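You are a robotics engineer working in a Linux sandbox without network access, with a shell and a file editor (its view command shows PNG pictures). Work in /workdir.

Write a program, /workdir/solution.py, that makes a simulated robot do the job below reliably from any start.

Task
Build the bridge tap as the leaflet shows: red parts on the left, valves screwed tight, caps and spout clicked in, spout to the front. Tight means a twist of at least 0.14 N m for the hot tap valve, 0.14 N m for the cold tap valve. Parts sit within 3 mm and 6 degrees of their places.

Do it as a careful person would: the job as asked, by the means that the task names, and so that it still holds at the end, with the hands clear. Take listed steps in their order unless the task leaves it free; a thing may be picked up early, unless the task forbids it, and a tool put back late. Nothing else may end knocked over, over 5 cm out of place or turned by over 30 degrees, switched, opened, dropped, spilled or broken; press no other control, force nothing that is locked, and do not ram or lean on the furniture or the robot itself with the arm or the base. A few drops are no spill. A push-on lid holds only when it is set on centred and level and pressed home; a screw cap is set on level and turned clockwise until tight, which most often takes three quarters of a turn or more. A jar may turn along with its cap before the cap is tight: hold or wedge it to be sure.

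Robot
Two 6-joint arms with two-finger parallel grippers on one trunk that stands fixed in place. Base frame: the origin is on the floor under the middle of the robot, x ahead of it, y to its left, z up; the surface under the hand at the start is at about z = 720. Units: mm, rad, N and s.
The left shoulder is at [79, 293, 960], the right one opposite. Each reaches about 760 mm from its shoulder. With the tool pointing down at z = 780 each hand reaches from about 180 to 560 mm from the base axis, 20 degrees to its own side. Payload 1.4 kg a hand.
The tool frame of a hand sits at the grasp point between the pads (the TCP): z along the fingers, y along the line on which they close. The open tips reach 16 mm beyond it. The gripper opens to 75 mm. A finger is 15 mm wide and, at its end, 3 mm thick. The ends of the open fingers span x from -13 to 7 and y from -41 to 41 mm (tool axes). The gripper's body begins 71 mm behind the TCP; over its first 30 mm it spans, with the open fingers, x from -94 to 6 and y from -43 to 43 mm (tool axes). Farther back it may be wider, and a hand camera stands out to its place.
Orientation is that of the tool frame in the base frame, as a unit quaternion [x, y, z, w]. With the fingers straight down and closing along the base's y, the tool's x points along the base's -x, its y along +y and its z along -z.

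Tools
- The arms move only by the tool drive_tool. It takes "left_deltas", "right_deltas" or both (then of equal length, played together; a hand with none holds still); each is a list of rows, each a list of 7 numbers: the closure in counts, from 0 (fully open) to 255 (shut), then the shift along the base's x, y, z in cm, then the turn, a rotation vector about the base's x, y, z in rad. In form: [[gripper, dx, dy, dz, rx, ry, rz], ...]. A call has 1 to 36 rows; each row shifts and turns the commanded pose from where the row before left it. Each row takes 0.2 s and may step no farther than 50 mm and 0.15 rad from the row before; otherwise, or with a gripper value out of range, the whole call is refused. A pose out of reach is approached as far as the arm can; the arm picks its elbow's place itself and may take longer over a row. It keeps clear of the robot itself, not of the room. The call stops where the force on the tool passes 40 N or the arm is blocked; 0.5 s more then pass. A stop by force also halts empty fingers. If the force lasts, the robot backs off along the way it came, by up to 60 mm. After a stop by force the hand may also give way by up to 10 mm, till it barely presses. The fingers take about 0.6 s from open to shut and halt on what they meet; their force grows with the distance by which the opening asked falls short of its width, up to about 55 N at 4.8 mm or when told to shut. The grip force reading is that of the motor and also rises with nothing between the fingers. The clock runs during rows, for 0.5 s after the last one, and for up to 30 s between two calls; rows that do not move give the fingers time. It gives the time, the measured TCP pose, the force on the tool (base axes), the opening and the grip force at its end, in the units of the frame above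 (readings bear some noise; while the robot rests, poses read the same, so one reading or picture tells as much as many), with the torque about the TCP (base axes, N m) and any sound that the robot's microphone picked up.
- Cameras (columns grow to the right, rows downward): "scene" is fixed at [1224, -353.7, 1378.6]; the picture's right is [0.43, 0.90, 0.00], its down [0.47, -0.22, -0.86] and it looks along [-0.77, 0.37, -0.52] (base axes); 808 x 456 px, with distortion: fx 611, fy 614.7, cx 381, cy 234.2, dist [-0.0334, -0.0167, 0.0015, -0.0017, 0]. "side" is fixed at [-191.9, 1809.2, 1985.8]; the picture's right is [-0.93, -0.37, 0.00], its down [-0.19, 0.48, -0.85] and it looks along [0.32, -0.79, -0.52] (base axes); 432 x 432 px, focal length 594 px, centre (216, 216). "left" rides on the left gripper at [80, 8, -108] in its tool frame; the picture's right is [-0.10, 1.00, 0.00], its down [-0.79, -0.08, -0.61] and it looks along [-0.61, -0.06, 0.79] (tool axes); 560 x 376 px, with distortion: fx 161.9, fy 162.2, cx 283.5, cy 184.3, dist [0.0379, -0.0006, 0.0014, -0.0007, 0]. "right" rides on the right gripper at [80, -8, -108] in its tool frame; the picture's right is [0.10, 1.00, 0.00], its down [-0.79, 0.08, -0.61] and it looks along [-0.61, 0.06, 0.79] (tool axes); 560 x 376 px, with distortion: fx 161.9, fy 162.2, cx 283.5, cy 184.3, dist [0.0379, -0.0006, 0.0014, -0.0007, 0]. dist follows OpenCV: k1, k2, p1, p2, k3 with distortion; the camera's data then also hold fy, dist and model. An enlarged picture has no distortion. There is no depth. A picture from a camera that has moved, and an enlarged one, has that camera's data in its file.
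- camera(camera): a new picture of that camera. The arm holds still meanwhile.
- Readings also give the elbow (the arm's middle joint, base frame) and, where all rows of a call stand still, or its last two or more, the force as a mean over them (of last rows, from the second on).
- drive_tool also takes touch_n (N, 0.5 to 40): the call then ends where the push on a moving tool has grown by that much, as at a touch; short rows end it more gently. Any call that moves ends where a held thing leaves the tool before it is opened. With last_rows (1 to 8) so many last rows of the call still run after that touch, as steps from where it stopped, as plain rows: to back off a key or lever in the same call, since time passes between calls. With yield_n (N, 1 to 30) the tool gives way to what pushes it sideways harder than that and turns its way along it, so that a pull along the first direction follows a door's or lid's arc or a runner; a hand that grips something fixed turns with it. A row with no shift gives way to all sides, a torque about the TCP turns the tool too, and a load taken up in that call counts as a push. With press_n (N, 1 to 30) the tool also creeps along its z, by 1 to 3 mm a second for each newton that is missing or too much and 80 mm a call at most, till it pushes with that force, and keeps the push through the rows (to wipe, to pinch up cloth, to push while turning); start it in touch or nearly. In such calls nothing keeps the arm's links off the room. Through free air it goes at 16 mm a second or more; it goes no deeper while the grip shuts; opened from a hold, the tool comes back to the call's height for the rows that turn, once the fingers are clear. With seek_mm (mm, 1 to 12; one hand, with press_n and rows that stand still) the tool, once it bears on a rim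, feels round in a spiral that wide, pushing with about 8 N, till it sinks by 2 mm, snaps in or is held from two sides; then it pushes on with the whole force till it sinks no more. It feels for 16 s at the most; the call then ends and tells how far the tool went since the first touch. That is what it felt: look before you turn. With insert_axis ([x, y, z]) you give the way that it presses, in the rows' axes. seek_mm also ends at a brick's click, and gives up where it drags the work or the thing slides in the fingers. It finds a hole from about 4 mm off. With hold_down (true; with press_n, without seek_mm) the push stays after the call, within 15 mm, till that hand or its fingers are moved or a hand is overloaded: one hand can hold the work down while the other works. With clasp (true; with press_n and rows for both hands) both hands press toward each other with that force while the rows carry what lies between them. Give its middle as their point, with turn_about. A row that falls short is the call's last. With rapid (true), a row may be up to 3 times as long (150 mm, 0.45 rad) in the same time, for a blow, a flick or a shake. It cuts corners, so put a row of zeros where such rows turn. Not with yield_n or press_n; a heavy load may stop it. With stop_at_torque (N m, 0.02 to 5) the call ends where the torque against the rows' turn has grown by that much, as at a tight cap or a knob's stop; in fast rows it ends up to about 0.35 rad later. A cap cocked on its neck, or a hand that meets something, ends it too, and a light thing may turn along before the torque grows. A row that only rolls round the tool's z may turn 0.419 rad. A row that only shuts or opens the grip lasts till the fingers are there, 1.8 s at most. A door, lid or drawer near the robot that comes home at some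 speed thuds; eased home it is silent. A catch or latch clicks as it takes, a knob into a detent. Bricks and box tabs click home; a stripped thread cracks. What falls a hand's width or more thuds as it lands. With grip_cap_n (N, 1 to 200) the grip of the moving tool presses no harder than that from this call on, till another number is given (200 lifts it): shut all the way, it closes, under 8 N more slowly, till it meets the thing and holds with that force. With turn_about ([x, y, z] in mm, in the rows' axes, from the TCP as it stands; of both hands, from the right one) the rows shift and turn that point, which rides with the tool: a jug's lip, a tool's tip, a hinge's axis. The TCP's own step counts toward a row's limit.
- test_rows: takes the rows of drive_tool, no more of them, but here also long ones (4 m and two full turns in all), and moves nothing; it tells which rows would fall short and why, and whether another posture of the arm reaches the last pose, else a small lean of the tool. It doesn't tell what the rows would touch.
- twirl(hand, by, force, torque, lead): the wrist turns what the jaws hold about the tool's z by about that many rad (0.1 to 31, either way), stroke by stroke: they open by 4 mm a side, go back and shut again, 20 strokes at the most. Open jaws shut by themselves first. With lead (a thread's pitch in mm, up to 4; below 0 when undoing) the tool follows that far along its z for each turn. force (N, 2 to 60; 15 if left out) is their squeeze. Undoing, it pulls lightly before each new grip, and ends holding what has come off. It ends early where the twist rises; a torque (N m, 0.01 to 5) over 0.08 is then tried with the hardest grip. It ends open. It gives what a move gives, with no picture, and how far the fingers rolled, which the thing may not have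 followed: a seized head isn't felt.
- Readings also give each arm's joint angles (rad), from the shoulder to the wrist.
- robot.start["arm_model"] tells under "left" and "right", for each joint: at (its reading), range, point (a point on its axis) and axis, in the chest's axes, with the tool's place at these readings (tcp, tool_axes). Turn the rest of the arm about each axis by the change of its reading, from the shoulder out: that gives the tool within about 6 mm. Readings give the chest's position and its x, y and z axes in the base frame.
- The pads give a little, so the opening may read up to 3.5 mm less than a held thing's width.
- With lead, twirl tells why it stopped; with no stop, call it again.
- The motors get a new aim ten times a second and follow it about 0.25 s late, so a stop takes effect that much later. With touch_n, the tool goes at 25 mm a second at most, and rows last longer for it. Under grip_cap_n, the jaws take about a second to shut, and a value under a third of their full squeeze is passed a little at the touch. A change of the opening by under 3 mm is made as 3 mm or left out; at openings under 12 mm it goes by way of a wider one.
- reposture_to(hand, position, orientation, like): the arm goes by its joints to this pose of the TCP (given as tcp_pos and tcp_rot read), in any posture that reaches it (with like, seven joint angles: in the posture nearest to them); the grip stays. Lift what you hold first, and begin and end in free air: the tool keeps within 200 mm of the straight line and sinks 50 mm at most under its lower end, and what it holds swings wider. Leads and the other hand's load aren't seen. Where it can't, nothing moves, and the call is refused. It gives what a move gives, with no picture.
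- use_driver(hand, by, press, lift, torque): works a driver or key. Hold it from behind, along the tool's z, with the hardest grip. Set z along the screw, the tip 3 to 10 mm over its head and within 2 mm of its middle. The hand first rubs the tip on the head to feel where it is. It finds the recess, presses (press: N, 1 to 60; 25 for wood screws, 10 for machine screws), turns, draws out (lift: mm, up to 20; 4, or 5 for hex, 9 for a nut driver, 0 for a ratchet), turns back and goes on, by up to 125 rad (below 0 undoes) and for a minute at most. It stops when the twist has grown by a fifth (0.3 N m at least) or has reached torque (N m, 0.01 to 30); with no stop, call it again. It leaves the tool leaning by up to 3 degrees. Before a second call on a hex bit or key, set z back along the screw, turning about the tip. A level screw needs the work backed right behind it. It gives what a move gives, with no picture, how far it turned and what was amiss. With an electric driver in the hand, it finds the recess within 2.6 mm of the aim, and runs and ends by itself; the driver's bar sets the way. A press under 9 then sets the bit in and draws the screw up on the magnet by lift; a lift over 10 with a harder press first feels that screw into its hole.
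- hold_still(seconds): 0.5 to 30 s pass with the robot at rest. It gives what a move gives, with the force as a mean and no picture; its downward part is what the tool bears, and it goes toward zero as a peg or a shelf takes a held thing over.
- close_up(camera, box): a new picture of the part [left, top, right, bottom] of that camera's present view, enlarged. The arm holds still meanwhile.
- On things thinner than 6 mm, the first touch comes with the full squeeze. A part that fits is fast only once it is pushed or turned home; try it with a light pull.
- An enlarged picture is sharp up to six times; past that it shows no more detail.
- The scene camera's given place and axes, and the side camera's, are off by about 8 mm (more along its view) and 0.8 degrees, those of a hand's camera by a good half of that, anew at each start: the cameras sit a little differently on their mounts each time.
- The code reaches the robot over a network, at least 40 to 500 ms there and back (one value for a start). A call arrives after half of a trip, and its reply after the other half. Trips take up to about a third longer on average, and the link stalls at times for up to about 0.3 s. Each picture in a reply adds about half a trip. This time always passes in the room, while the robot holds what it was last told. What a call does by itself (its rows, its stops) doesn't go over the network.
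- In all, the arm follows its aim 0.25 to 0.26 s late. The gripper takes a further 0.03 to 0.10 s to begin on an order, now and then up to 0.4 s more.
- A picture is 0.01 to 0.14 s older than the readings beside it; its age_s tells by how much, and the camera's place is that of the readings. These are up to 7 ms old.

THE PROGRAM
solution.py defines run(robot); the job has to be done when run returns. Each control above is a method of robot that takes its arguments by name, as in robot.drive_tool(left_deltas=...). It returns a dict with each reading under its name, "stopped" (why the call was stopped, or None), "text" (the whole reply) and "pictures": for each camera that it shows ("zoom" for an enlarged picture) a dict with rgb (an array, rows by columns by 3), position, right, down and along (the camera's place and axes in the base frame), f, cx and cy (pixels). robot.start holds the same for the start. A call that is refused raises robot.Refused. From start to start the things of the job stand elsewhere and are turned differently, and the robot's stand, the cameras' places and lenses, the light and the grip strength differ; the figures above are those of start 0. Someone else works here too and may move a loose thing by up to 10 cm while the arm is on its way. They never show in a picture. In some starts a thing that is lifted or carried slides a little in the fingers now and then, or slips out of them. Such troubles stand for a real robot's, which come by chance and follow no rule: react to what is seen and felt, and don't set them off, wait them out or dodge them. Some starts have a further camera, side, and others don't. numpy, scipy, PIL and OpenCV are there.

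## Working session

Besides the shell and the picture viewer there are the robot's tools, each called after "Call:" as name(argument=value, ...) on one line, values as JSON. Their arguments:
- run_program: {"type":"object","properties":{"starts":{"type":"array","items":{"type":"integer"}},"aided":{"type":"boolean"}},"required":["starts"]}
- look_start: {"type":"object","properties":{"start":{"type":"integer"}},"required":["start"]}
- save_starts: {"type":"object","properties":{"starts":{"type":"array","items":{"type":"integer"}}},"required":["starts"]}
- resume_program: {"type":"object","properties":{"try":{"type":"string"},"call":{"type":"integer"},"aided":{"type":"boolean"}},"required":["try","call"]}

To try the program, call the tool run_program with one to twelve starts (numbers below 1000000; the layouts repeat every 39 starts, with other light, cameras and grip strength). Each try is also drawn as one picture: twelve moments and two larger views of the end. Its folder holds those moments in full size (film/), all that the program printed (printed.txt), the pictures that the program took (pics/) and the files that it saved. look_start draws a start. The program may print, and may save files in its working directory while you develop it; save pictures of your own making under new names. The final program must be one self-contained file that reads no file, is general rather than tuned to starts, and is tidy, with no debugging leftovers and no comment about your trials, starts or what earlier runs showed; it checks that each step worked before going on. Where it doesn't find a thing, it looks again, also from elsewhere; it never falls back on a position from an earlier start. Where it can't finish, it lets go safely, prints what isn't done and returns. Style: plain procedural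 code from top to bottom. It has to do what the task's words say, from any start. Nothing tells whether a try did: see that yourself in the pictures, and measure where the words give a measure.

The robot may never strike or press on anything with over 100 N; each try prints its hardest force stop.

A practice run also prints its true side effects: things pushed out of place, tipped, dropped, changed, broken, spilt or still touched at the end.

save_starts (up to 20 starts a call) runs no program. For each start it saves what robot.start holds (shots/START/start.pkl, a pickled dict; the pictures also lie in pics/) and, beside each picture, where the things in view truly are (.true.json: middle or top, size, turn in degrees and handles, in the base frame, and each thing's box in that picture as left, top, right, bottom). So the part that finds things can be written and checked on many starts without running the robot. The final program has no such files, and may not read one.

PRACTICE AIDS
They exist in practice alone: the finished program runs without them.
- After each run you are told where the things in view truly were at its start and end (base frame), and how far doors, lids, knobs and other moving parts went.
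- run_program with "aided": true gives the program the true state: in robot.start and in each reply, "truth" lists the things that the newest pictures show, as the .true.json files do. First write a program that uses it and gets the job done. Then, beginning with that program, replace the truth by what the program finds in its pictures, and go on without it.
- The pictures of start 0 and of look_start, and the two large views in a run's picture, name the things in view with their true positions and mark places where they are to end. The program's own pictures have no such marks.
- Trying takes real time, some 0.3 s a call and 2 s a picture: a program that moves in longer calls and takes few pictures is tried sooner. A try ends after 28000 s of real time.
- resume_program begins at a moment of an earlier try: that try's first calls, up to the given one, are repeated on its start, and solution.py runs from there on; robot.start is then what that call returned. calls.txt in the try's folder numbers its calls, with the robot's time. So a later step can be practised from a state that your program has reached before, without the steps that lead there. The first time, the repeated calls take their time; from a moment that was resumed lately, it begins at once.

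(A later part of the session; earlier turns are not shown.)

```bash
cd /workdir/dev; cat p_see.py p_plan.py
```

```text
from p_arm import *
from p_parts import *

# ---------------------------------------------------------------- where the hands truly are

POSTURE = np.array([0, .3, 0, -1, 0, 0])
ARM_DOUBT = np.r_[np.full(6, .03), np.full(6, .006), 6, 6, 6, .012, .012, .012, 2, 2, 2]


def set_up_cameras(robot):
    for hand, arm in ARMS.items():
        picture = robot.start['pictures'][hand]
        arm['optics'] = {key: picture[key] for key in ('f', 'fy', 'cx', 'cy', 'dist')}
        arm['size'] = np.array(picture['rgb'].shape[1::-1], float)
        arm['mount'] = inv(forward(arm, arm['q'])[0]) @ make_view(picture)['T']
        arm.update(lens=arm['mount'], errors=np.zeros(21), sightings=[], part=None)


def lens_on_wrist(arm, errors):
    return arm['mount'] @ pose(errors[12:15], rot(errors[15:18]))


def camera_pose(arm, q, errors):
    """errors: the joints' offsets and scales, the camera's shift and turn on its mount, the shift of the arm's foot."""
    T = forward(arm, q + errors[:6] + errors[6:12] * (q - POSTURE))[0]
    return shifted(T, errors[18:]) @ lens_on_wrist(arm, errors)


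def tool(arm, q=None):
    return camera_pose(arm, arm['q'] if q is None else q, arm['errors']) @ inv(arm['lens'])


def joints(arm, T):
    """The joint readings at which the tool truly has the pose (or poses) T."""
    e = arm['errors']
    q = inverse(arm, pose(-e[18:]) @ T @ (arm['lens'] @ inv(lens_on_wrist(arm, e))))
    return (q - e[:6] + e[6:12] * POSTURE) / (1 + e[6:12])


def calibrate():
    """Finds the errors of both arms, and the level deck's place, that best explain all sightings of the deck."""
    def deck(x):
        return pose(x[42:45], rot(Z * x[45]))

    def misses(x):
        found = []
        for arm, errors in zip(ARMS.values(), x[:42].reshape(2, 21)):
            found.append(errors / ARM_DOUBT)
            for q, seen in arm['sightings']:
                D = inv(deck(x)) @ camera_pose(arm, q, errors) @ seen
                found.append(np.r_[D[:3, 3] / .7, rotvec(D[:3, :3]) / .003])
        return np.concatenate(found)

    x = np.r_[ARMS['left']['errors'], ARMS['right']['errors'], WORLD['deck'][:3, 3], heading(WORLD['deck'][:3, 0])]
    scale = np.r_[ARM_DOUBT, ARM_DOUBT, 5, 5, 5, .01]
    for loss in ('linear', 'cauchy'):
        x = least_squares(misses, x, x_scale=scale, loss=loss, f_scale=2.5, max_nfev=6).x
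    ARMS['left']['errors'], ARMS['right']['errors'], WORLD['deck'] = x[:21], x[21:42], deck(x)
    log('calibrated', [len(a['sightings']) for a in ARMS.values()], 'rms', np.sqrt(np.mean(misses(x) ** 2)), 'deck', x[42:])  # dev


# ---------------------------------------------------------------- pictures

def pixels(arm, camera, points):
    c = apply(inv(camera), points)
    o = arm['optics']
    x = c[..., :2] / np.maximum(c[..., 2:], 20)
    r2 = np.minimum((x * x).sum(-1, keepdims=True), 6)
    return x * (1 + o['dist'][0] * r2 + o['dist'][1] * r2 * r2) * [o['f'], o['fy']] + [o['cx'], o['cy']]


def look(arm, points, margin=8):
    """An enlarged picture from the hand's camera that takes in these points, and margin (mm) round them."""
    camera = camera_pose(arm, arm['q'], arm['errors'])
    uv = np.clip(pixels(arm, camera, points), 0, arm['size'])
    extra = margin * arm['optics']['f'] / np.linalg.norm(np.mean(points, 0) - camera[:3, 3])
    size = arm['size'] * np.clip(((np.ptp(uv, axis=0) + 2 * extra) / arm['size']).max(), .17, 1)
    corner = np.clip((uv.min(0) + uv.max(0) - size) / 2, 0, arm['size'] - size)
    reply = WORLD['robot'].close_up(camera=arm['hand'], box=[int(v) for v in np.r_[corner, corner + size]])
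    view = make_view(reply['pictures']['zoom'])
    view.update(T=camera, q=arm['q'], tool=tool(arm), hand=moved(make_gripper(arm['gap']), tool(arm), False))
    return view


def seek(solids, T, views, doubt, pivot, screens=(), radius=8, twists=()):
    """Fits a thing that is near pose T, also from other places across the first view and under the given twists."""
    starts = [T]
    for twist in [np.zeros(3), *twists]:
        found = slide(solids, turned(T, twist, apply(T, pivot)), views[0], radius, pivot, screens, 3, 1 if len(twists) else 2)
        starts += [S for _, S in found]
    fits = [fit(solids, S, views, doubt, pivot, screens, 10) for S in starts]
    best = max(range(len(fits)), key=lambda k: fits[k][1] + .02 * (k == 0))
    return fits[best][:2]


def sight_fingers(arm):
    """Finds how the camera truly sits behind the open fingers."""
    fingers = make_fingers(arm['gap'])
    view = look(arm, apply(tool(arm), [(6, -46, 16), (6, 46, 16), (-15, -46, -15), (-15, 46, -15)]), 6)
    view['T'] = arm['mount']
    nearer = [shifted(np.eye(4), arm['mount'][:3, 2] * d) for d in (-8, 0, 8)]
    T, share = max((seek(fingers, S, [view], [8, 8, 8, .006, .002, .006], PAD, radius=18) for S in nearer), key=lambda f: f[1])
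    show(view, [(fingers, T)], 'fingers %.2f %s' % (share, T[:3, 3].round(1)))  # dev
    if share > arm.get('lens_share', .4):
        arm['lens'], arm['lens_share'] = inv(T) @ arm['mount'], share
    return share > .62


def sight_deck(arm, radius):
    """One more sighting of the bare deck for the calibration."""
    D = WORLD['deck']
    view = look(arm, apply(D, [(x, y, z) for x in (-55, 55) for y in (-140, 140) for z in (-30, 20)]), radius)
    twists = [view['T'][:3, 2] * a for a in (-.07, -.035, .035, .07)] if radius > 20 else []
    T, share = seek(DECK, D, [view], [12, 12, 12, .05, .05, .05], np.zeros(3), view['hand'], radius, twists)
    T, share, _ = fit(DECK, T, [view], [12, 12, 12, .05, .05, .05], screens=view['hand'])
    show(view, [(DECK, T)], 'deck %.2f %s' % (share, (T - D)[:3, 3].round(1)))  # dev
    if share > .45:
        arm['sightings'].append((view['q'], inv(view['T']) @ T))
    return share > .45
from p_see import *

# ---------------------------------------------------------------- room for the hand

SAFE_LOW = LOWEST + [.1, .1, .58, .1, .12, .12]
SAFE_HIGH = HIGHEST - [.1, .1, .1, .08, .12, .12]
FRAME = [box(-60, 130, -400, 400, 810, 885, False)] + [box(10, 115, y - 55, y + 55, 885, 1010, False) for y in (-300, 300)]
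BENCH = [box(-900, 900, -1200, 1200, TABLE - 60, TABLE, False), box(-185, 145, -400, 400, TABLE - 20, BOARD, False),
         box(-66, 66, -151, 151, BOARD - 10, BOARD + 10, False),
         hull([(x + (z + 48) * .2, y, z) for x in (175, 400) for y in (-700, 700) for z in (-48, 260)], False)]
FIXED = len(FRAME) + len(BENCH) + 1


def placed(part):
    return moved(part['kind']['solids'], part['T'])


def surroundings(*but):
    """All that a hand must keep off, but for the given parts and those that are held."""
    solids = FRAME + moved(BENCH + DECK, WORLD['deck']) + WORLD['rests']
    for part in WORLD['parts']:
        if part['T'] is not None and not any(part is other for other in but + tuple(a['part'] for a in ARMS.values())):
            solids = solids + placed(part)
    return solids


def feelers(gap):
    return FEELERS[:, :3] + np.outer(FEELERS[:, 3] * gap, Y)


def room(poses, gaps, solids):
    """For tool poses: how much more room than needed the finger tips have, and the rest of the hand."""
    spare = np.empty((len(poses), len(FEELERS)))
    for k in range(0, len(poses), 150):
        T = poses[k:k + 150]
        points = apply(T, FEELERS[:, :3]) + (FEELERS[:, 3] * gaps[k:k + 150, None])[..., None] * T[:, None, :3, 1]
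        spare[k:k + 150] = distance(solids, points, 52) - FEELERS[:, 4]
    tips = FEELERS[:, 2] > -5
    return spare[:, tips].min(1), spare[:, ~tips].min(1)


def comfort(q):
    """How well the arm likes these joints: minus infinity near a limit or out of reach."""
    margin = np.minimum(q - SAFE_LOW, SAFE_HIGH - q)
    score = -8 * np.maximum(0, .25 - margin).sum(-1) - 3 * q[..., 4] ** 2 - .5 * q[..., 5] ** 2
    return np.where((margin > 0).all(-1), score, -np.inf)


def opening(width):
    return np.minimum(width + 17, 75)


def back_off(T, name):
    """The way in which the hand leaves a part, and by which it comes."""
    return unit(-T[:3, 2] + .3 * Z) if name == 'spout' and abs(T[2, 2]) < .5 else Z


def rate_holds(part, T, rise, solids, allowed=None, hands=('left', 'right')):
    """Rates each way of holding a part at pose T, for a hand that also goes straight up from there by rise.
    Gives for each hand the score of each hold, and the tool's pose."""
    kind = part['kind']
    poses = (T @ kind['turns'])[None] @ kind['holds'][:, None]
    solids = solids + moved(kind['solids'], T)
    rated = {}
    for hand in hands:
        arm = ARMS[hand]
        score = np.minimum(comfort(joints(arm, poses)), comfort(joints(arm, shifted(poses, rise * Z)))) - kind['costs'][:, None]
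        score -= .6 * kind['weight'] * np.hypot(poses[..., 0, 2], poses[..., 1, 2])
        if allowed is not None:
            score[~np.isfinite(allowed[hand])] = -np.inf
        spare = np.full(score.shape, 10.)
        for height in (0, .3 * rise, rise):
            k = np.nonzero(np.isfinite(score))
            if len(k[0]):
                tips, rest = room(shifted(poses[k], height * Z), opening(kind['widths'][k[0]]) + 3, solids)
                spare[k] = np.minimum(spare[k], rest)
                score[k] = np.where((tips > 0) & (rest > 0), score[k], -np.inf)
        k = np.nonzero(np.isfinite(score))
        if len(k[0]):
            eyes, aim = apply(shifted(poses[k], .8 * rise * Z), arm['lens'][:3, 3]), apply(poses[k], PAD)
            lines = eyes[:, None] + np.linspace(.1, .75, 8)[:, None] * (aim - eyes)[:, None]
            score[k] -= .5 * (10 - np.maximum(0, distance(solids[:-len(kind['solids'])], lines, 10).min(1)))
        score += 6 * np.sqrt(np.maximum(spare, 0) / 10)
        best = score.argmax(1)
        rated[hand] = score.max(1), poses[np.arange(len(best)), best]
    return {hand: r[0] for hand, r in rated.items()}, {hand: r[1] for hand, r in rated.items()}


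def best_hold(first, second):
    """The hand and hold that do best at both ends of a move, with their score."""
    score, hand, k = max((s.max(), hand, int(s.argmax())) for hand, s in
                         ((hand, (first[hand] + second[hand]) / 4 + np.minimum(first[hand], second[hand]) / 2) for hand in first))
    return score, hand, k


# ---------------------------------------------------------------- moves

JOINT_STEP = np.array([.05, .05, .06, .1, .12, .16])


def glide(arm, goal, pace=14, learn=True):
    """Takes the tool along a straight line, by pace (mm) a row on average."""
    start = tool(arm)
    length = np.linalg.norm((goal - start)[:3, 3]) + 200 * np.linalg.norm(rotvec(goal[:3, :3] @ start[:3, :3].T))
    path = joints(arm, np.array([between(start, goal, t) for t in eased(int(length / pace) + 2)]))
    return np.isfinite(path).all() and follow(arm, path, learn)


def steer(arm, goal, within=(1.2, 1.5, .025, .025), point=PAD, along=Z, tries=8):
    """Corrects the tool till a point of it is within bounds (sideways, height, tilt, turn), by as few joints as will
    do, the wrist first. Sideways is measured across the direction along."""
    weigh = np.diag(1 / np.array(within)[[0, 0, 1, 2, 2, 3]])
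    weigh[:2, 2] = -along[:2] / along[2] / within[0]
    for attempt in range(tries + 1):
        T = tool(arm)
        miss = weigh @ np.r_[apply(goal, point) - apply(T, point), rotvec(goal[:3, :3] @ T[:3, :3].T)]
        if np.abs(np.r_[np.hypot(*miss[:2]), miss[2:]]).max() < 1 or attempt == tries:
            log('steer', attempt, miss)  # dev
            return attempt < tries
        J = weigh @ rates(arm, point)
        for used in ([3, 4, 5], [0, 3, 4, 5], [1, 3, 4, 5], [0, 1, 3, 4, 5], [0, 1, 2, 3, 4, 5]):
            step = np.zeros(6)
            step[used] = np.linalg.solve(J[:, used].T @ J[:, used] + 100 * np.eye(len(used)), J[:, used].T @ miss)
            if np.abs(miss - J @ step).max() < .6:
                break
        follow(arm, [arm['q'] + step * t for t in eased(1 + int(np.abs(step).max() / .02))])


def rates(arm, point):
    """How a point of the tool, and its turn, change with each joint."""
    T = tool(arm)
    steps = [tool(arm, arm['q'] + step) for step in np.eye(6) * 1e-4]
    return np.array([np.r_[apply(S, point) - apply(T, point), rotvec(S[:3, :3] @ T[:3, :3].T)] for S in steps]).T * 1e4


def raised(arm, T, height):
    """Joints for a pose lifted to a height, drawn toward the arm as far as its reach asks."""
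    inward = unit((arm['hub'] - T[:3, 3]) * [1, 1, 0])
    lift = max(0, height - T[2, 3])
    for share, pull in [(1, d) for d in range(0, 121, 15)] + [(.6, 0), (.6, 30), (.3, 0), (.3, 15)]:
        q = joints(arm, shifted(T, share * lift * Z + pull * inward))
        if ((q > LOWEST + [.05, .05, .45, .05, .05, .05]) & (q < HIGHEST - .05)).all():
            return q
    return joints(arm, T)


def route(stations):
    """Rows of joints that run through these stations without a halt, slowly at both ends."""
    stations = np.array(stations)
    marks = np.r_[0, np.cumsum((np.abs(np.diff(stations, axis=0)) / JOINT_STEP).max(1) + 1e-6)]
    at = eased(int(marks[-1] * 1.15) + 3) * marks[-1]
    return np.array([np.interp(at, marks, column) for column in stations.T]).T


def travel(arm, goal):
    """Takes the hand, and what it holds, to a pose by the lowest way that keeps well clear of everything."""
    start, end = tool(arm), joints(arm, goal)
    other = ARMS['left' if arm['hand'] == 'right' else 'right']
    solids = surroundings() + moved(make_gripper(other['gap']), tool(other))
    points, needs = feelers(arm['gap']), FEELERS[:, 4]
    if arm['part']:
        carried = apply(arm['held'], arm['part']['kind']['skin'])
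        points, needs = np.r_[points, carried], np.r_[needs, np.ones(len(carried))]
    best = None
    for height in WORLD['deck'][2, 3] + np.array([0, 60, 100, 140, 180, 230, 290, 360]):
        path = route([arm['q'], raised(arm, start, height), raised(arm, goal, height), end])
        poses = np.array([tool(arm, q) for pair in zip((np.r_[[arm['q']], path[:-1]] + path) / 2, path) for q in pair])
        spare = (distance(solids, apply(poses, points), 65) - needs).min(1)
        away = [np.linalg.norm((poses - T)[:, :2, 3], axis=1) for T in (start, goal)]
        wanted = np.minimum(22, np.minimum(min(spare[0], 22) - 2 + away[0] * .4, min(spare[-1], 22) - 2 + away[1] * .4))
        if best is None or (spare - wanted).min() > best[0] + 1:
            best = (spare - wanted).min(), path
        if best[0] >= 0:
            break
    log('travel', arm['hand'], goal[:3, 3], 'rows', len(best[1]), 'spare', best[0])  # dev
    return follow(arm, best[1])


def park(arm):
    side = np.sign(arm['hub'][1])
    goal = tool_pose([270, side * 470, WORLD['deck'][2, 3] + 220], side * .65, .25)
    if np.linalg.norm((tool(arm) - goal)[:3, 3]) > 40:
        travel(arm, goal)


def take_turn(hand):
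    """Gives the arm that is to work next, with the other out of its way."""
    park(ARMS['left' if hand == 'right' else 'right'])
    return ARMS[hand]


def set_gap(arm, gap):
    """Opens the fingers to a gap; 0 shuts them with all their force."""
    arm['grip'] = int(np.clip(255 * (1 - gap / 75), 0, 255))
    send(arm, [at_rest(arm, arm['q'])] * 2)
```

```bash
cd /workdir/dev; cat p_hold.py p_work.py p_start.py stub.py
```

```text
from p_plan import *

# ---------------------------------------------------------------- picking up

RISE = 50


def is_level(T):
    return abs(T[2, 2]) > .9988


def sight_part(arm, part, radius=10):
    """Looks at a loose part from where the hand is, and corrects its pose. Tells whether it is there."""
    kind, T = part['kind'], part['T']
    view = look(arm, apply(T, kind['skin']), radius + 4)
    tilt = .006 if is_level(T) else .08
    twists = [T[:3, 2] * a * (3 if kind['order'] == 6 else 1) for a in (-.12, .12)] if kind['order'] else []
    screens = view['hand'] + surroundings(part)[FIXED:]
    T, share = seek(kind['solids'], T, [view], [5, 5, 4, tilt, tilt, .1], kind['middle'], screens, radius, twists)
    show(view, [(kind['solids'], T)], '%s %.2f %s' % (part['name'], share, apply(T, kind['middle']) - apply(part['T'], kind['middle'])))  # dev
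    if share > .42:
        part['T'] = T
    return share > .42


def holding(arm):
    return abs(arm['gap'] - arm['width'] + 1) < 4.5


def pick(arm, part, goal, width):
    """Takes a part with the tool at about this pose, and lifts it. Tells whether the hand has it."""
    grasp = inv(part['T']) @ goal
    arm['grip'] = int(255 * (1 - opening(width) / 75))
    travel(arm, shifted(goal, RISE * Z))
    if not sight_part(arm, part):
        return False
    goal = part['T'] @ grasp
    glide(arm, shifted(goal, 22 * Z))
    steer(arm, shifted(goal, 22 * Z), (2, 4, .025, .04))
    glide(arm, shifted(goal, Z), 6, learn=False)
    steer(arm, goal, (1.2, 1.3, .025, .04))
    held = inv(tool(arm)) @ part['T']
    set_gap(arm, 0)
    arm['width'] = width
    log('gripped', part['name'], arm['gap'], width)  # dev
    if holding(arm):
        arm['part'], arm['held'] = part, shifted(held, -Y * apply(held, apply(grasp, PAD))[1])
        arm['load'] = part['kind']['weight'], apply(held, part['kind']['middle'])
    else:
        set_gap(arm, opening(width))
    glide(arm, shifted(tool(arm), RISE * Z), 8, learn=False)
    if arm['part'] and not holding(arm):
        arm['part'] = arm['load'] = None
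    return arm['part'] is not None


def sight_held(arm, view, screens, doubt):
    """Corrects the pose of the part in the hand. Gives the share of its outline that was found."""
    kind, held = arm['part']['kind'], arm['held']
    back = inv(view['tool'])
    own, screens = dict(view, T=back @ view['T']), moved(view['hand'] + screens, back)
    pivot = apply(inv(held), PAD)
    held, share, _ = fit(kind['solids'], held, [own], doubt, pivot, screens, 12)
    if share < .5:
        other, better = seek(kind['solids'], held, [own], [3, 1, 3, .03, .15, .03], pivot, screens, 12,
                             [Y * a for a in (-.45, -.3, -.15, .15, .3, .45)])
        if better > share + .06:
            held, share = other, better
    arm['held'] = held
    return share


def let_go(arm, way=Z, by=RISE):
    """Opens the fingers and draws the hand back."""
    part = arm['part']
    part['T'] = tool(arm) @ arm['held']
    arm['part'] = arm['load'] = None
    send(arm, [at_rest(arm, arm['q'])])
    set_gap(arm, opening(arm['width']))
    glide(arm, shifted(tool(arm), by * way), 8, learn=False)


# ---------------------------------------------------------------- putting in place

def seat_of(part):
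    return (part['base']['T'] if part['base'] else WORLD['deck']) @ part['seat']


def nearest_like(kind, seat, T):
    """Of the poses that come to the same as the seat, the one nearest to T."""
    own = inv(seat) @ T
    angle = heading((rot(swing(own[:3, 2], Z)) @ own[:3, :3])[:, 0])
    return seat @ spin(angle - wrap(angle, 2 * np.pi / kind['order']) if kind['order'] in (1, 4) else angle)


def sight_seat(arm, part, seat, doubt):
    """One picture of the held part and the work under it. Corrects the part's pose in the hand; gives the seat's."""
    kind, back = part['kind'], inv(seat_of(part))
    near = kind['skin'][kind['skin'][:, 2] < 72]
    view = look(arm, np.r_[apply(tool(arm) @ arm['held'], near), apply(shifted(seat, -12 * Z), near)], 6)
    under = [p for p in WORLD['parts'] if p['seated'] and (p is part['base'] or p['base'] is part['base'])]
    work = moved([s for p in under for s in placed(p)] + ([] if part['base'] else moved(DECK, WORLD['deck'])), back)
    held = sight_held(arm, view, moved(work, seat), [1.5, .5, 1.5, .015, .03, .015])
    screens = view['hand'] + moved(kind['solids'], view['tool'] @ arm['held']) + surroundings(*under)[FIXED:]
    T, share = seek(work, seat, [view], [doubt] * 3 + [.004] * 3, np.zeros(3), screens, 2 * doubt)
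    show(view, [(work, T), (kind['solids'], view['tool'] @ arm['held'])], 'seat %.2f %s held %.2f %s' % (share, (T - seat)[:3, 3].round(1), held, arm['held'][:3, 3].round(1)))  # dev
    return T


def sinking(arm, point):
    """The way that a point of the tool goes, for each mm down, when the shoulder alone gives way."""
    way = rates(arm, point)[:3, 1]
    return way / -way[2]


def line_up(arm, part, seat):
    """Brings the held part just over where it enters, guided by pictures. Gives the seat as last seen."""
    kind = part['kind']
    turn = .006 if part['name'] == 'body' else .03 if kind['order'] in (1, 4) else .2
    hover = 6 + .6 * kind['weight']
    for attempt in range(10):
        seat = sight_seat(arm, part, seat, 1.5 if attempt else 4)
        now = tool(arm) @ arm['held']
        entry = shifted(nearest_like(kind, seat, now), kind['entry'] * seat[:3, 2])
        tip = apply(arm['held'], kind['tip'])
        way = sinking(arm, tip)
        off = apply(now, kind['tip']) - apply(entry, kind['tip'])
        aside, askew = np.linalg.norm(off + way * off[2]), np.abs(rotvec(entry[:3, :3] @ now[:3, :3].T))
        log('line up', attempt, 'off', off + way * off[2], off[2], 'tilt', rotvec(entry[:3, :3] @ now[:3, :3].T) * 57.3)  # dev
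        if aside < kind['catch'] * (.3 + .03 * attempt) and off[2] < hover + 5 and (askew < [.03, .03, 1.5 * turn]).all():
            break
        goal = shifted(entry, -hover * way) @ inv(arm['held'])
        if off[2] < 0 and aside > kind['catch']:
            glide(arm, shifted(tool(arm), (10 - off[2]) * Z), 6, learn=False)
        elif off[2] > hover + 7:
            steer(arm, shifted(goal, (off[2] - hover) * Z), (1.5, 5, .025, 2 * turn), tip)
            glide(arm, goal, 6)
        steer(arm, goal, (kind['catch'] * .25, 3.5, .022, turn), tip, way)
    return seat


def height_over(arm, seat):
    return apply(inv(seat) @ tool(arm) @ arm['held'], np.zeros(3))[2]


def sink(arm, seat, height, extra=0, circle=0):
    """Lets the shoulder alone take the held part down to a height over its seat, aiming lower by extra (mm).
    With circle (mm) the wrist then takes it round in a widening spiral."""
    J = rates(arm, apply(arm['held'], arm['part']['kind']['tip']))[:3]
    shoulder = np.eye(6)[1] * (height_over(arm, seat) - height + extra) / -J[2, 1]
    side = np.array([0, 1, 0, .3, 0, 0])
    aims = [command(arm, arm['q'] + shoulder * t, side) for t in (.3, .6, 1, 1)]
    for t in np.linspace(0, 1, 30) if circle else ():
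        way = np.array([np.cos(6 * np.pi * t), np.sin(6 * np.pi * t)])
        wrist, side[3:5] = np.zeros(6), np.clip(2 * np.linalg.solve(J[:2, 3:5], way) * np.linalg.norm(J[:2, 3:5], axis=0), -1, 1)
        wrist[3:5] = np.linalg.solve(J[:2, 3:5], circle * (.3 + .7 * t) * way)
        aims.append(command(arm, arm['q'] + shoulder + wrist, side))
    send(arm, aims)
    log('sink', height, extra, circle, apply(inv(seat) @ tool(arm) @ arm['held'], np.zeros(3)))  # dev
    return height_over(arm, seat)


def enter(arm, part, seat):
    """Lowers the part into its seat's mouth. Tells whether it went in."""
    entry = part['kind']['entry']
    depth = min(5, entry - 3)
    return any(sink(arm, seat, entry - depth, extra, circle) < entry - depth + 1.2
               for extra, circle in ((2, 0), (5, 1.2), (7, 2.2), (9, 3.5)))


def lower(arm, part, seat, rest=0):
    """Takes the entered part down to rest (mm) over its seat. Gives how far over the seat it stays."""
    now = tool(arm) @ arm['held']
    goal = shifted(nearest_like(part['kind'], seat, now), (rest + 2) * Z) @ inv(arm['held'])
    if height_over(arm, seat) > rest + 7:
        glide(arm, goal, 3.5, learn=False)
        log('lower', (inv(seat) @ tool(arm) @ arm['held'])[:3, 3], arm['force'][:3])  # dev
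    for extra, circle in ((4, 0), (8, 0), (8, 1.5), (12, 2.5)):
        if sink(arm, seat, rest, extra, circle) < rest + 1:
            break
    return height_over(arm, seat)


def insert(arm, part, goal, rest=0):
    """Carries the held part over its seat and lowers it in. goal is about where the tool ends."""
    kind = part['kind']
    travel(arm, shifted(goal, (kind['clear'] + 18) * Z))
    seat = seat_of(part)
    for attempt in range(3):
        if not holding(arm):
            return False
        seat = part['seen'] = line_up(arm, part, seat)
        if enter(arm, part, seat) and lower(arm, part, seat, rest) < rest + 2.5:
            return True
        glide(arm, shifted(tool(arm), (kind['entry'] + 9 - height_over(arm, seat)) * Z), 5, learn=False)
    return False
from p_hold import *

# ---------------------------------------------------------------- screwing and pressing

def stroke_range(arm, part, T, axis):
    """How far the tool at T can go round the upright axis through a point, anticlockwise and clockwise."""
    angles = np.radians(np.arange(-120, 121, 5))
    poses = np.array([turned(T, Z * a, axis) for a in angles])
    tips, rest = room(poses, np.full(len(poses), 26.), surroundings(part))
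    good = (comfort(joints(arm, poses)) > -5) & (rest > 1) & (tips > 1)
    first = last = len(angles) // 2
    while first + 1 < len(angles) and good[first + 1]:
        first += 1
    while last > 0 and good[last - 1]:
        last -= 1
    return angles[first], angles[last]


def swing_round(arm, T, axis, start, end, pace, push=np.zeros(6)):
    angles = start + (end - start) * eased(int(abs(end - start) / pace) + 2)
    return follow(arm, joints(arm, np.array([turned(T, Z * a, axis) for a in angles])), not push.any(), push)


def turn_of(arm, T):
    return rotvec(tool(arm)[:3, :3] @ T[:3, :3].T)[2]


def sight_valve(arm, part):
    """Looks at the valve in its pillar. Gives its height over its seat, and the seat's pose."""
    kind, body = part['kind'], part['base']
    seat = seat_of(part)
    view = look(arm, apply(seat, [(x, y, z) for x in (-18, 18) for y in (-18, 18) for z in (-22, 36)]), 3)
    work = moved(placed(body), inv(seat))
    S, share = seek(work, seat, [view], [3, 3, 3, .004, .004, .004], np.zeros(3), view['hand'] + placed(part), 7)
    prior = pose(S[:3, 3] + (part['T'] - seat)[2, 3] * Z, part['T'][:3, :3])
    T, found = max((fit(kind['solids'], prior @ spin(a), [view], [.15, .15, 2, .004, .004, .2], None, view['hand'] + moved(work, S), 10)[:2]
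                    for a in np.radians([0, -20, 20])), key=lambda f: f[1])
    show(view, [(work, S), (kind['solids'], T)], 'valve %.2f %.2f h %.2f yaw %.1f' % (share, found, (T - S)[2, 3], np.degrees(heading(T[:3, 0])) % 60))  # dev
    part['T'] = shifted(T, (seat - S)[:3, 3])
    return (T - S)[2, 3], S
from p_work import *

# ---------------------------------------------------------------- the first looks

def list_parts():
    """The parts in the leaflet's order, each with its seat on the deck or on the body."""
    def part(name, kind, base, y, z):
        return dict(name=name, kind=KINDS[kind], base=base, seat=pose([0, y, z]), T=None, seated=False)

    body = part('body', 'body', None, 0, 12)
    parts = [part('left flange', 'flange', None, 90, 0), part('right flange', 'flange', None, -90, 0), body]
    for kind, z in (('valve', 70), ('shroud', 70), ('handle', 94), ('cap', 110)):
        parts += [part('hot ' + kind, kind, body, 90, z), part('cold ' + kind, kind, body, -90, z)]
    return parts + [part('bush', 'bush', body, 0, 52), part('spout', 'spout', body, 0, 63.5)]


def deck_viewpoints(arm, count):
    """Tool poses, as unlike in their joints as can be, from which the whole deck shows under the fingers."""
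    D, side = WORLD['deck'], np.sign(arm['hub'][1])
    corners = apply(D, [(x, y, 0) for x in (-55, 55) for y in (-140, 140)])
    found = []
    for x, y, z, turn, pitch, roll in itertools.product((-230, -150, -70, 0), (-40, 60, 150, 240), (150, 220),
                                                        (-.4, 0, .4), (0, .35, .7), (-.35, .35)):
        p = apply(D, [x, side * y, z])
        T = tool_pose(p, (heading(D[:3, 3] - p + 100 * X) + heading(p - arm['hub'])) / 2 + turn, pitch) @ spin(roll)
        q, uv = joints(arm, T), pixels(arm, T @ arm['lens'], corners) / arm['size']
        if comfort(q) > -4 and (uv > .05).all() and (uv < [.95, .5]).all() and np.ptp(uv[:, 0]) > .2:
            found.append((q * [3, 2, 2, 1.5, 1, 1], T))
    spots = np.array([q for q, _ in found])
    chosen = [np.linalg.norm(spots - spots.mean(0), axis=1).argmin()]
    while len(chosen) < count:
        chosen.append(np.linalg.norm(spots[:, None] - spots[chosen], axis=2).min(1).argmax())
    for k in range(1, count):
        chosen[k:] = sorted(chosen[k:], key=lambda i: np.linalg.norm(spots[i] - spots[chosen[k - 1]]))
    return [found[k][1] for k in chosen]


def learn_arms():
    """Calibrates each arm and its camera on the deck."""
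    for hand in ARMS:
        arm = take_turn(hand)
        for goal in deck_viewpoints(arm, 7):
            travel(arm, goal)
            if sight_deck(arm, 18 if arm['sightings'] else 45) and len(arm['sightings']) in (1, 2, 4):
                calibrate()
        calibrate()
from p_start import *
import hooks
def truth_pose(kind,t):
    c=np.array(t['centre'],float);yaw=np.radians(t['yaw'])
    if kind=='spout': return pose(c+[59,107,0],rot([np.pi/2,0,0]))
    if kind=='valve': return pose(c-[0,0,14],rot([0,0,yaw]))
    return pose(c-[0,0,t['size'][2]/2],rot([0,0,yaw+(np.pi/2 if kind=='body' else 0)]))
def survey_stub(truth):
    key={'flange':'deck flange','body':'bridge body','hot valve':'hot tap valve','cold valve':'cold tap valve','shroud':'valve shroud','handle':'cross handle','hot cap':'hot index cap','cold cap':'cold index cap','bush':'spout bush','spout':'swan neck spout'}
    dk=np.array([t['centre'] for t in truth if 'oak' in t['name']][0])-[0,0,2];left=sorted(truth,key=lambda t:-t['centre'][1])
    for p in WORLD['parts']:
        kind=p['name'].split()[-1];n=key.get(p['name'],key.get(kind));t=[t for t in left if t['name']==n][0];left.remove(t)
        p['T']=WORLD['deck']@pose(-dk)@truth_pose(kind,t)
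    P={p['name']:p for p in WORLD['parts']}
    WORLD['rests']=moved([box(-20,20,-50,50,-22,0,False)],pose((P['hot valve']['T']+P['cold valve']['T'])[:3,3]/2))+moved([box(-16,16,-22,-10,50,60,False),box(-145,20,-22,-10,138,148,False)],P['spout']['T'])
```

```bash
cd /workdir; cat solution.py; echo -------; cat dev/exp_insert.py; echo ------; cat dev/hooks.py; echo -----; cat dev/fake.py; echo ----; cat dev/dbg.py; echo ----; cat lay.py; cat mont.py
```

```text
import sys; sys.path.insert(0,'/workdir/dev')
from stub import *
def run(robot):
    robot=hooks.Proxy(robot)
    hooks.restore('/workdir/runs/021_start15/m/0221.pkl',robot)
    for a in ARMS.values(): a['slack']=np.zeros((2,6))
    part=WORLD['parts'][4];arm=ARMS['right']
    part['T']=shifted(nearest_like(part['kind'],seat_of(part),tool(arm)@arm['held']),6*Z)
    grasp=inv(arm['held']);axis=part['seen'][:3,3]
    arm['part']=arm['load']=None
    T=shifted(nearest_like(part['kind'],part['seen'],tool(arm)@arm['held']),6*Z)@grasp
    first,last=stroke_range(arm,part,T,axis);log('range',np.degrees([first,last]))
    set_gap(arm,24);sight_valve(arm,part);at=0
    for k in range(16):
        swing_round(arm,T,axis,at,first,.1)
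        h,S=sight_valve(arm,part)
        goal=turned(shifted(T,(S[:3,3]-axis)+(h-6)*Z),Z*first,S[:3,3])
        steer(arm,goal,(1.2,2,.02,.05))
        set_gap(arm,0)
        U=tool(arm)
        swing_round(arm,U,S[:3,3],0,last-first,.07,np.r_[0,0,-1.5,0,0,0])
        log('stroke',k,'gap',arm['gap'],'turned',np.degrees(turn_of(arm,U)),'of',np.degrees(last-first),'off',apply(tool(arm),PAD)-apply(turned(U,Z*(last-first),S[:3,3]),PAD),arm['force'])
        set_gap(arm,24);at=last
        sight_valve(arm,part)
        mark('stroke')
-------
import sys; sys.path.insert(0,'/workdir/dev')
from stub import *
def run(robot):
    robot=hooks.Proxy(robot)
    set_up_arms(robot);set_up_cameras(robot)
    truth=robot.start['truth']
    WORLD.update(deck=pose(np.array([t['centre'] for t in truth if 'oak' in t['name']][0])-[0,0,2]),parts=list_parts(),rests=[])
    survey_stub(truth)
    for arm in ARMS.values():
        park(arm);sight_fingers(arm)
    learn_arms();survey_stub(truth)
    for part in WORLD['parts'][:5]:
        mark(part['name'])
        solids=surroundings(part)
        s1,p1=rate_holds(part,part['T'],RISE,solids);s2,p2=rate_holds(part,seat_of(part),part['kind']['clear']+18,solids,s1)
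        score,hand,k=best_hold(s1,s2);log('plan',part['name'],score,hand,k,s1[hand][k],s2[hand][k])
        if score<-99: continue
        arm=take_turn(hand)
        if not pick(arm,part,p1[hand][k],part['kind']['widths'][k]): break
        ok=insert(arm,part,p2[hand][k],5.5 if 'valve' in part['name'] else 0);log('inserted',ok)
        mark('in '+part['name'])
        let_go(arm);part['seated']=True;part['T']=seat_of(part)
        sight_part(arm,part,4)
    mark('end')
------
import numpy as np, os, pickle, cv2, time
S=dict(calls=0,n=0,file=None,t=0,quiet=False)
np.set_printoptions(precision=2,suppress=True,linewidth=200)
def log(*a):
    if S['quiet']: return
    s='[%d %.0f] '%(S['calls'],S['t'])+' '.join(('%.2f'%x if isinstance(x,(float,np.floating)) else str(x)) for x in a)
    if S['file']: S['file'].write(s+'\n');S['file'].flush()
    else: print(s)
def show(view,items,label):
    S['n']+=1;log('#%d'%S['n'],label)
    if not S['file']: return
    import dbg
    os.makedirs('v',exist_ok=True)
    im=np.ascontiguousarray(dbg.draw(view,items,view.get('hand',()) if 'fingers' not in label else (),gap=7)[::-1,::-1])
    for c,w in(((0,0,0),3),((255,255,255),1)): cv2.putText(im,'%d %s'%(S['n'],label),(3,14),0,.45,c,w)
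    cv2.imwrite('v/%03d.jpg'%S['n'],im[:,:,::-1],[1,88])
    keep={k:v for k,v in view.items() if k in('T','f','c','q','tool','gap')};keep['call']=S['calls']
    pickle.dump((dict(keep,png=cv2.imencode('.png',view['rgb'].astype(np.uint8))[1]),[T for _,T in items],label),open('v/%03d.pkl'%S['n'],'wb'))
def trace(arm,before,goal,side,aim,learn,rows):
    if S['file']:
        with open('trace.pkl','ab') as f: pickle.dump(dict(call=S['calls'],hand=arm['hand'],before=before,goal=goal,side=side,aim=aim,learn=learn,rows=rows,q=arm['q'],load=arm['load'],part=arm.get('part') and arm['part']['name'],slack=arm['slack'],force=arm['force']),f)
def mark(tag):
    import p_arm,p_parts
    log('MARK',tag,'cpu %.0f'%time.process_time())
    if not S['file']: return
    os.makedirs('m',exist_ok=True)
    W={k:v for k,v in p_arm.WORLD.items() if k not in('robot','reply','views')}
    class P(pickle.Pickler):
        def persistent_id(s,o):
            for k,v in p_parts.KINDS.items():
                if o is v: return k
    with open('m/%04d.pkl'%S['calls'],'wb') as f: P(f).dump((W,p_arm.ARMS,S['n'],tag))
def restore(path,robot=None):
    import p_arm,p_parts
    class U(pickle.Unpickler):
        def persistent_load(s,k): return p_parts.KINDS[k]
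    W,A,S['n'],tag=U(open(path,'rb')).load()
    p_arm.WORLD.update(W,robot=robot);p_arm.ARMS.update(A);S['calls']=int(os.path.basename(path)[:4])
class Proxy:
    def __init__(s,robot): s.r=robot;s.start=robot.start;s.Refused=robot.Refused;S['file']=open('log.txt','w');S['truth']=robot.start.get('truth')
    def __getattr__(s,k):
        f=getattr(s.r,k)
        def call(**o):
            r=f(**o);S['calls']+=1;S['t']=r.get('time_s',S['t'])
            if 'truth' in r and r['truth']: S['truth']=r['truth']
            extra=[l for l in r['text'].split('\n') if not l.startswith(('left','right','chest','time','stops so far'))]
            if k!='close_up' and (extra or r.get('stopped')): log('REPLY',extra,[x for x in r if 'sound' in x])
            return r
        return call
-----
"""kinematic stand-in for the robot, to catch crashes"""
import sys,os,pickle,numpy as np,runpy
sys.path.insert(0,'/workdir');sys.path.insert(0,'/workdir/dev')
import lay
from p_arm import *
class Fake:
    class Refused(Exception): pass
    def __init__(s,n):
        os.chdir('/workdir');s.start=pickle.load(open('shots/%d/start.pkl'%n,'rb'));s.start['truth']=lay.truth(n);s.t=0;s.gap=dict(left=75,right=75)
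        s.T={h:pose(s.start[h+'_tcp_pos'],Rotation.from_quat(s.start[h+'_tcp_rot']).as_matrix()) for h in s.gap}
        s.q={h:inverse(s.arm(h),s.T[h]) for h in s.gap}
        os.makedirs('/tmp/fake',exist_ok=True);os.chdir('/tmp/fake')
    def arm(s,h): return dict(hub=np.array([60,300 if h=='left' else -300,960.]))
    def drive_tool(s,**o):
        for h in s.gap:
            for r in o.get(h+'_deltas',[]):
                s.T[h]=pose(s.T[h][:3,3]+np.array(r[1:4])*10,rot(r[4:])@s.T[h][:3,:3]);s.t+=.2
                c=inverse(s.arm(h),s.T[h]);a=dict(ARMS[h],slack=np.zeros((2,6)));s.q[h]=np.clip(s.q[h],2*c-command(a,c,1),2*c-command(a,c,-1))
                s.gap[h]=75*(1-r[0]/255) if r[0]<255 else (s.gap[h]-17 if s.was[h]<255 else s.gap[h]);s.was[h]=r[0]
        s.t+=.8;r=dict(text='time',stopped=None,time_s=s.t)
        for h in s.gap:
            q=s.q[h]*SIGNS[h]+ZERO;r[h+'_joint angles']=np.insert(q,2,0);r[h+'_tcp_pos']=forward(s.arm(h),s.q[h])[0][:3,3];r[h+'_finger_gap']=s.gap[h];r[h+'_contact_force']=[0,0,0];r[h+'_torque']=[0,0,0]
        return r
    was=dict(left=0,right=0)
    def close_up(s,camera,box):
        p=dict(s.start['pictures'][camera]);k=560/(box[2]-box[0]);p.update(f=p['f']*k,cx=(p['cx']-box[0])*k,cy=(p['cy']-box[1])*k,rgb=p['rgb']*0+100);s.t+=.3
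        return dict(text='',stopped=None,time_s=s.t,pictures=dict(zoom=p))
if __name__=='__main__':
    import p_fit,p_see,p_hold
    ff=lambda solids,T,views,*a,**k:(p_fit.fit(solids,T,views,*a,**k)[0],.7,np.zeros(6))
    p_see.fit=p_hold.fit=ff
    p_see.slide=lambda *a,**k:[]
    runpy.run_path('/workdir/solution.py')['run'](Fake(int(sys.argv[1])))
----
from p_fit import *
import pickle,glob
def draw(view,items,screens=(),scale=1,gap=3):
    im=cv2.resize(view['rgb'].astype(np.uint8),None,fx=scale,fy=scale,interpolation=cv2.INTER_CUBIC)
    for k,(sol,T) in enumerate(items):
        p,t=outline(sol,T,view,screens,gap=gap)
        for u,v in (project(view,apply(T,p))[0]+.5)*scale-.5:
            cv2.circle(im,(int(u*16),int(v*16)),10,[(0,255,255),(255,0,255),(0,255,0),(0,0,255)][k%4],-1,cv2.LINE_AA,4)
    return im
def sheet(ims,cols,out,rot=True,labels=None):
    h=max(i.shape[0] for i in ims);w=max(i.shape[1] for i in ims)
    W=np.zeros((h*((len(ims)+cols-1)//cols),w*cols,3),np.uint8)
    for k,i in enumerate(ims):
        i=np.ascontiguousarray(i[::-1,::-1] if rot else i)
        if labels: cv2.putText(i,labels[k],(3,14),0,.45,(0,0,0),3);cv2.putText(i,labels[k],(3,14),0,.45,(255,255,255),1)
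        W[(k//cols)*h:(k//cols)*h+i.shape[0],(k%cols)*w:(k%cols)*w+i.shape[1]]=i
    cv2.imwrite(out,W[:,:,::-1])
def crop(im,uv,size):
    x,y=int(uv[0]-size/2),int(uv[1]-size/2)
    return cv2.warpAffine(im,np.float32([[1,0,-x],[0,1,-y]]),(size,size))
----
import json,pickle,numpy as np
def truth(s):
    T={}
    for c in ['scene','left','right','side']:
        try: d=json.load(open(f'shots/{s}/pics/000_{c}.true.json'))
        except: continue
        for t in d['things']: T[(t['name'],tuple(t['centre']))]=t
    return [T[k] for k in sorted(T)]
if __name__=='__main__':
  for s in range(39):
    T=truth(s); d=pickle.load(open(f'shots/{s}/start.pkl','rb'))
    g=lambda n:[t for t in T if t['name']==n]
    f=lambda t:'(%d,%d,%d%s)'%(*t['centre'],(' T%d'%t['tilt']) if t['tilt'] else '')
    b=(g('bridge body')+[T[0]])[0]
    print(s,len(T),'deck',*map(f,g('oak tap deck')),'body',f(b),b['yaw'],'fl',*map(f,g('deck flange')),'sh',*map(f,g('valve shroud')),'h',*map(f,g('cross handle')),'bush',*map(f,g('spout bush')),'cap',*map(f,g('hot index cap')+g('cold index cap')), 'side' in d['pictures'])
import sys
from PIL import Image
# usage: mont.py out cols [rot] [scale=x] files...
a=sys.argv[1:]; out=a.pop(0); cols=int(a.pop(0)); rot=False; sc=1
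if a[0]=='rot': rot=True; a.pop(0)
if a[0].startswith('scale='): sc=float(a.pop(0)[6:])
ims=[Image.open(f).convert('RGB') for f in a]
if rot: ims=[i.rotate(180) for i in ims]
if sc!=1: ims=[i.resize((int(i.width*sc),int(i.height*sc)),Image.LANCZOS) for i in ims]
w=max(i.width for i in ims);h=max(i.height for i in ims)
W=Image.new('RGB',(w*cols,h*((len(ims)+cols-1)//cols)))
from PIL import ImageDraw
for k,i in enumerate(ims):
    W.paste(i,((k%cols)*w,(k//cols)*h))
    ImageDraw.Draw(W).text(((k%cols)*w+2,(k//cols)*h+2),a[k].split('/')[-1][:-4],fill=(0,255,255))
W.save(out)
```

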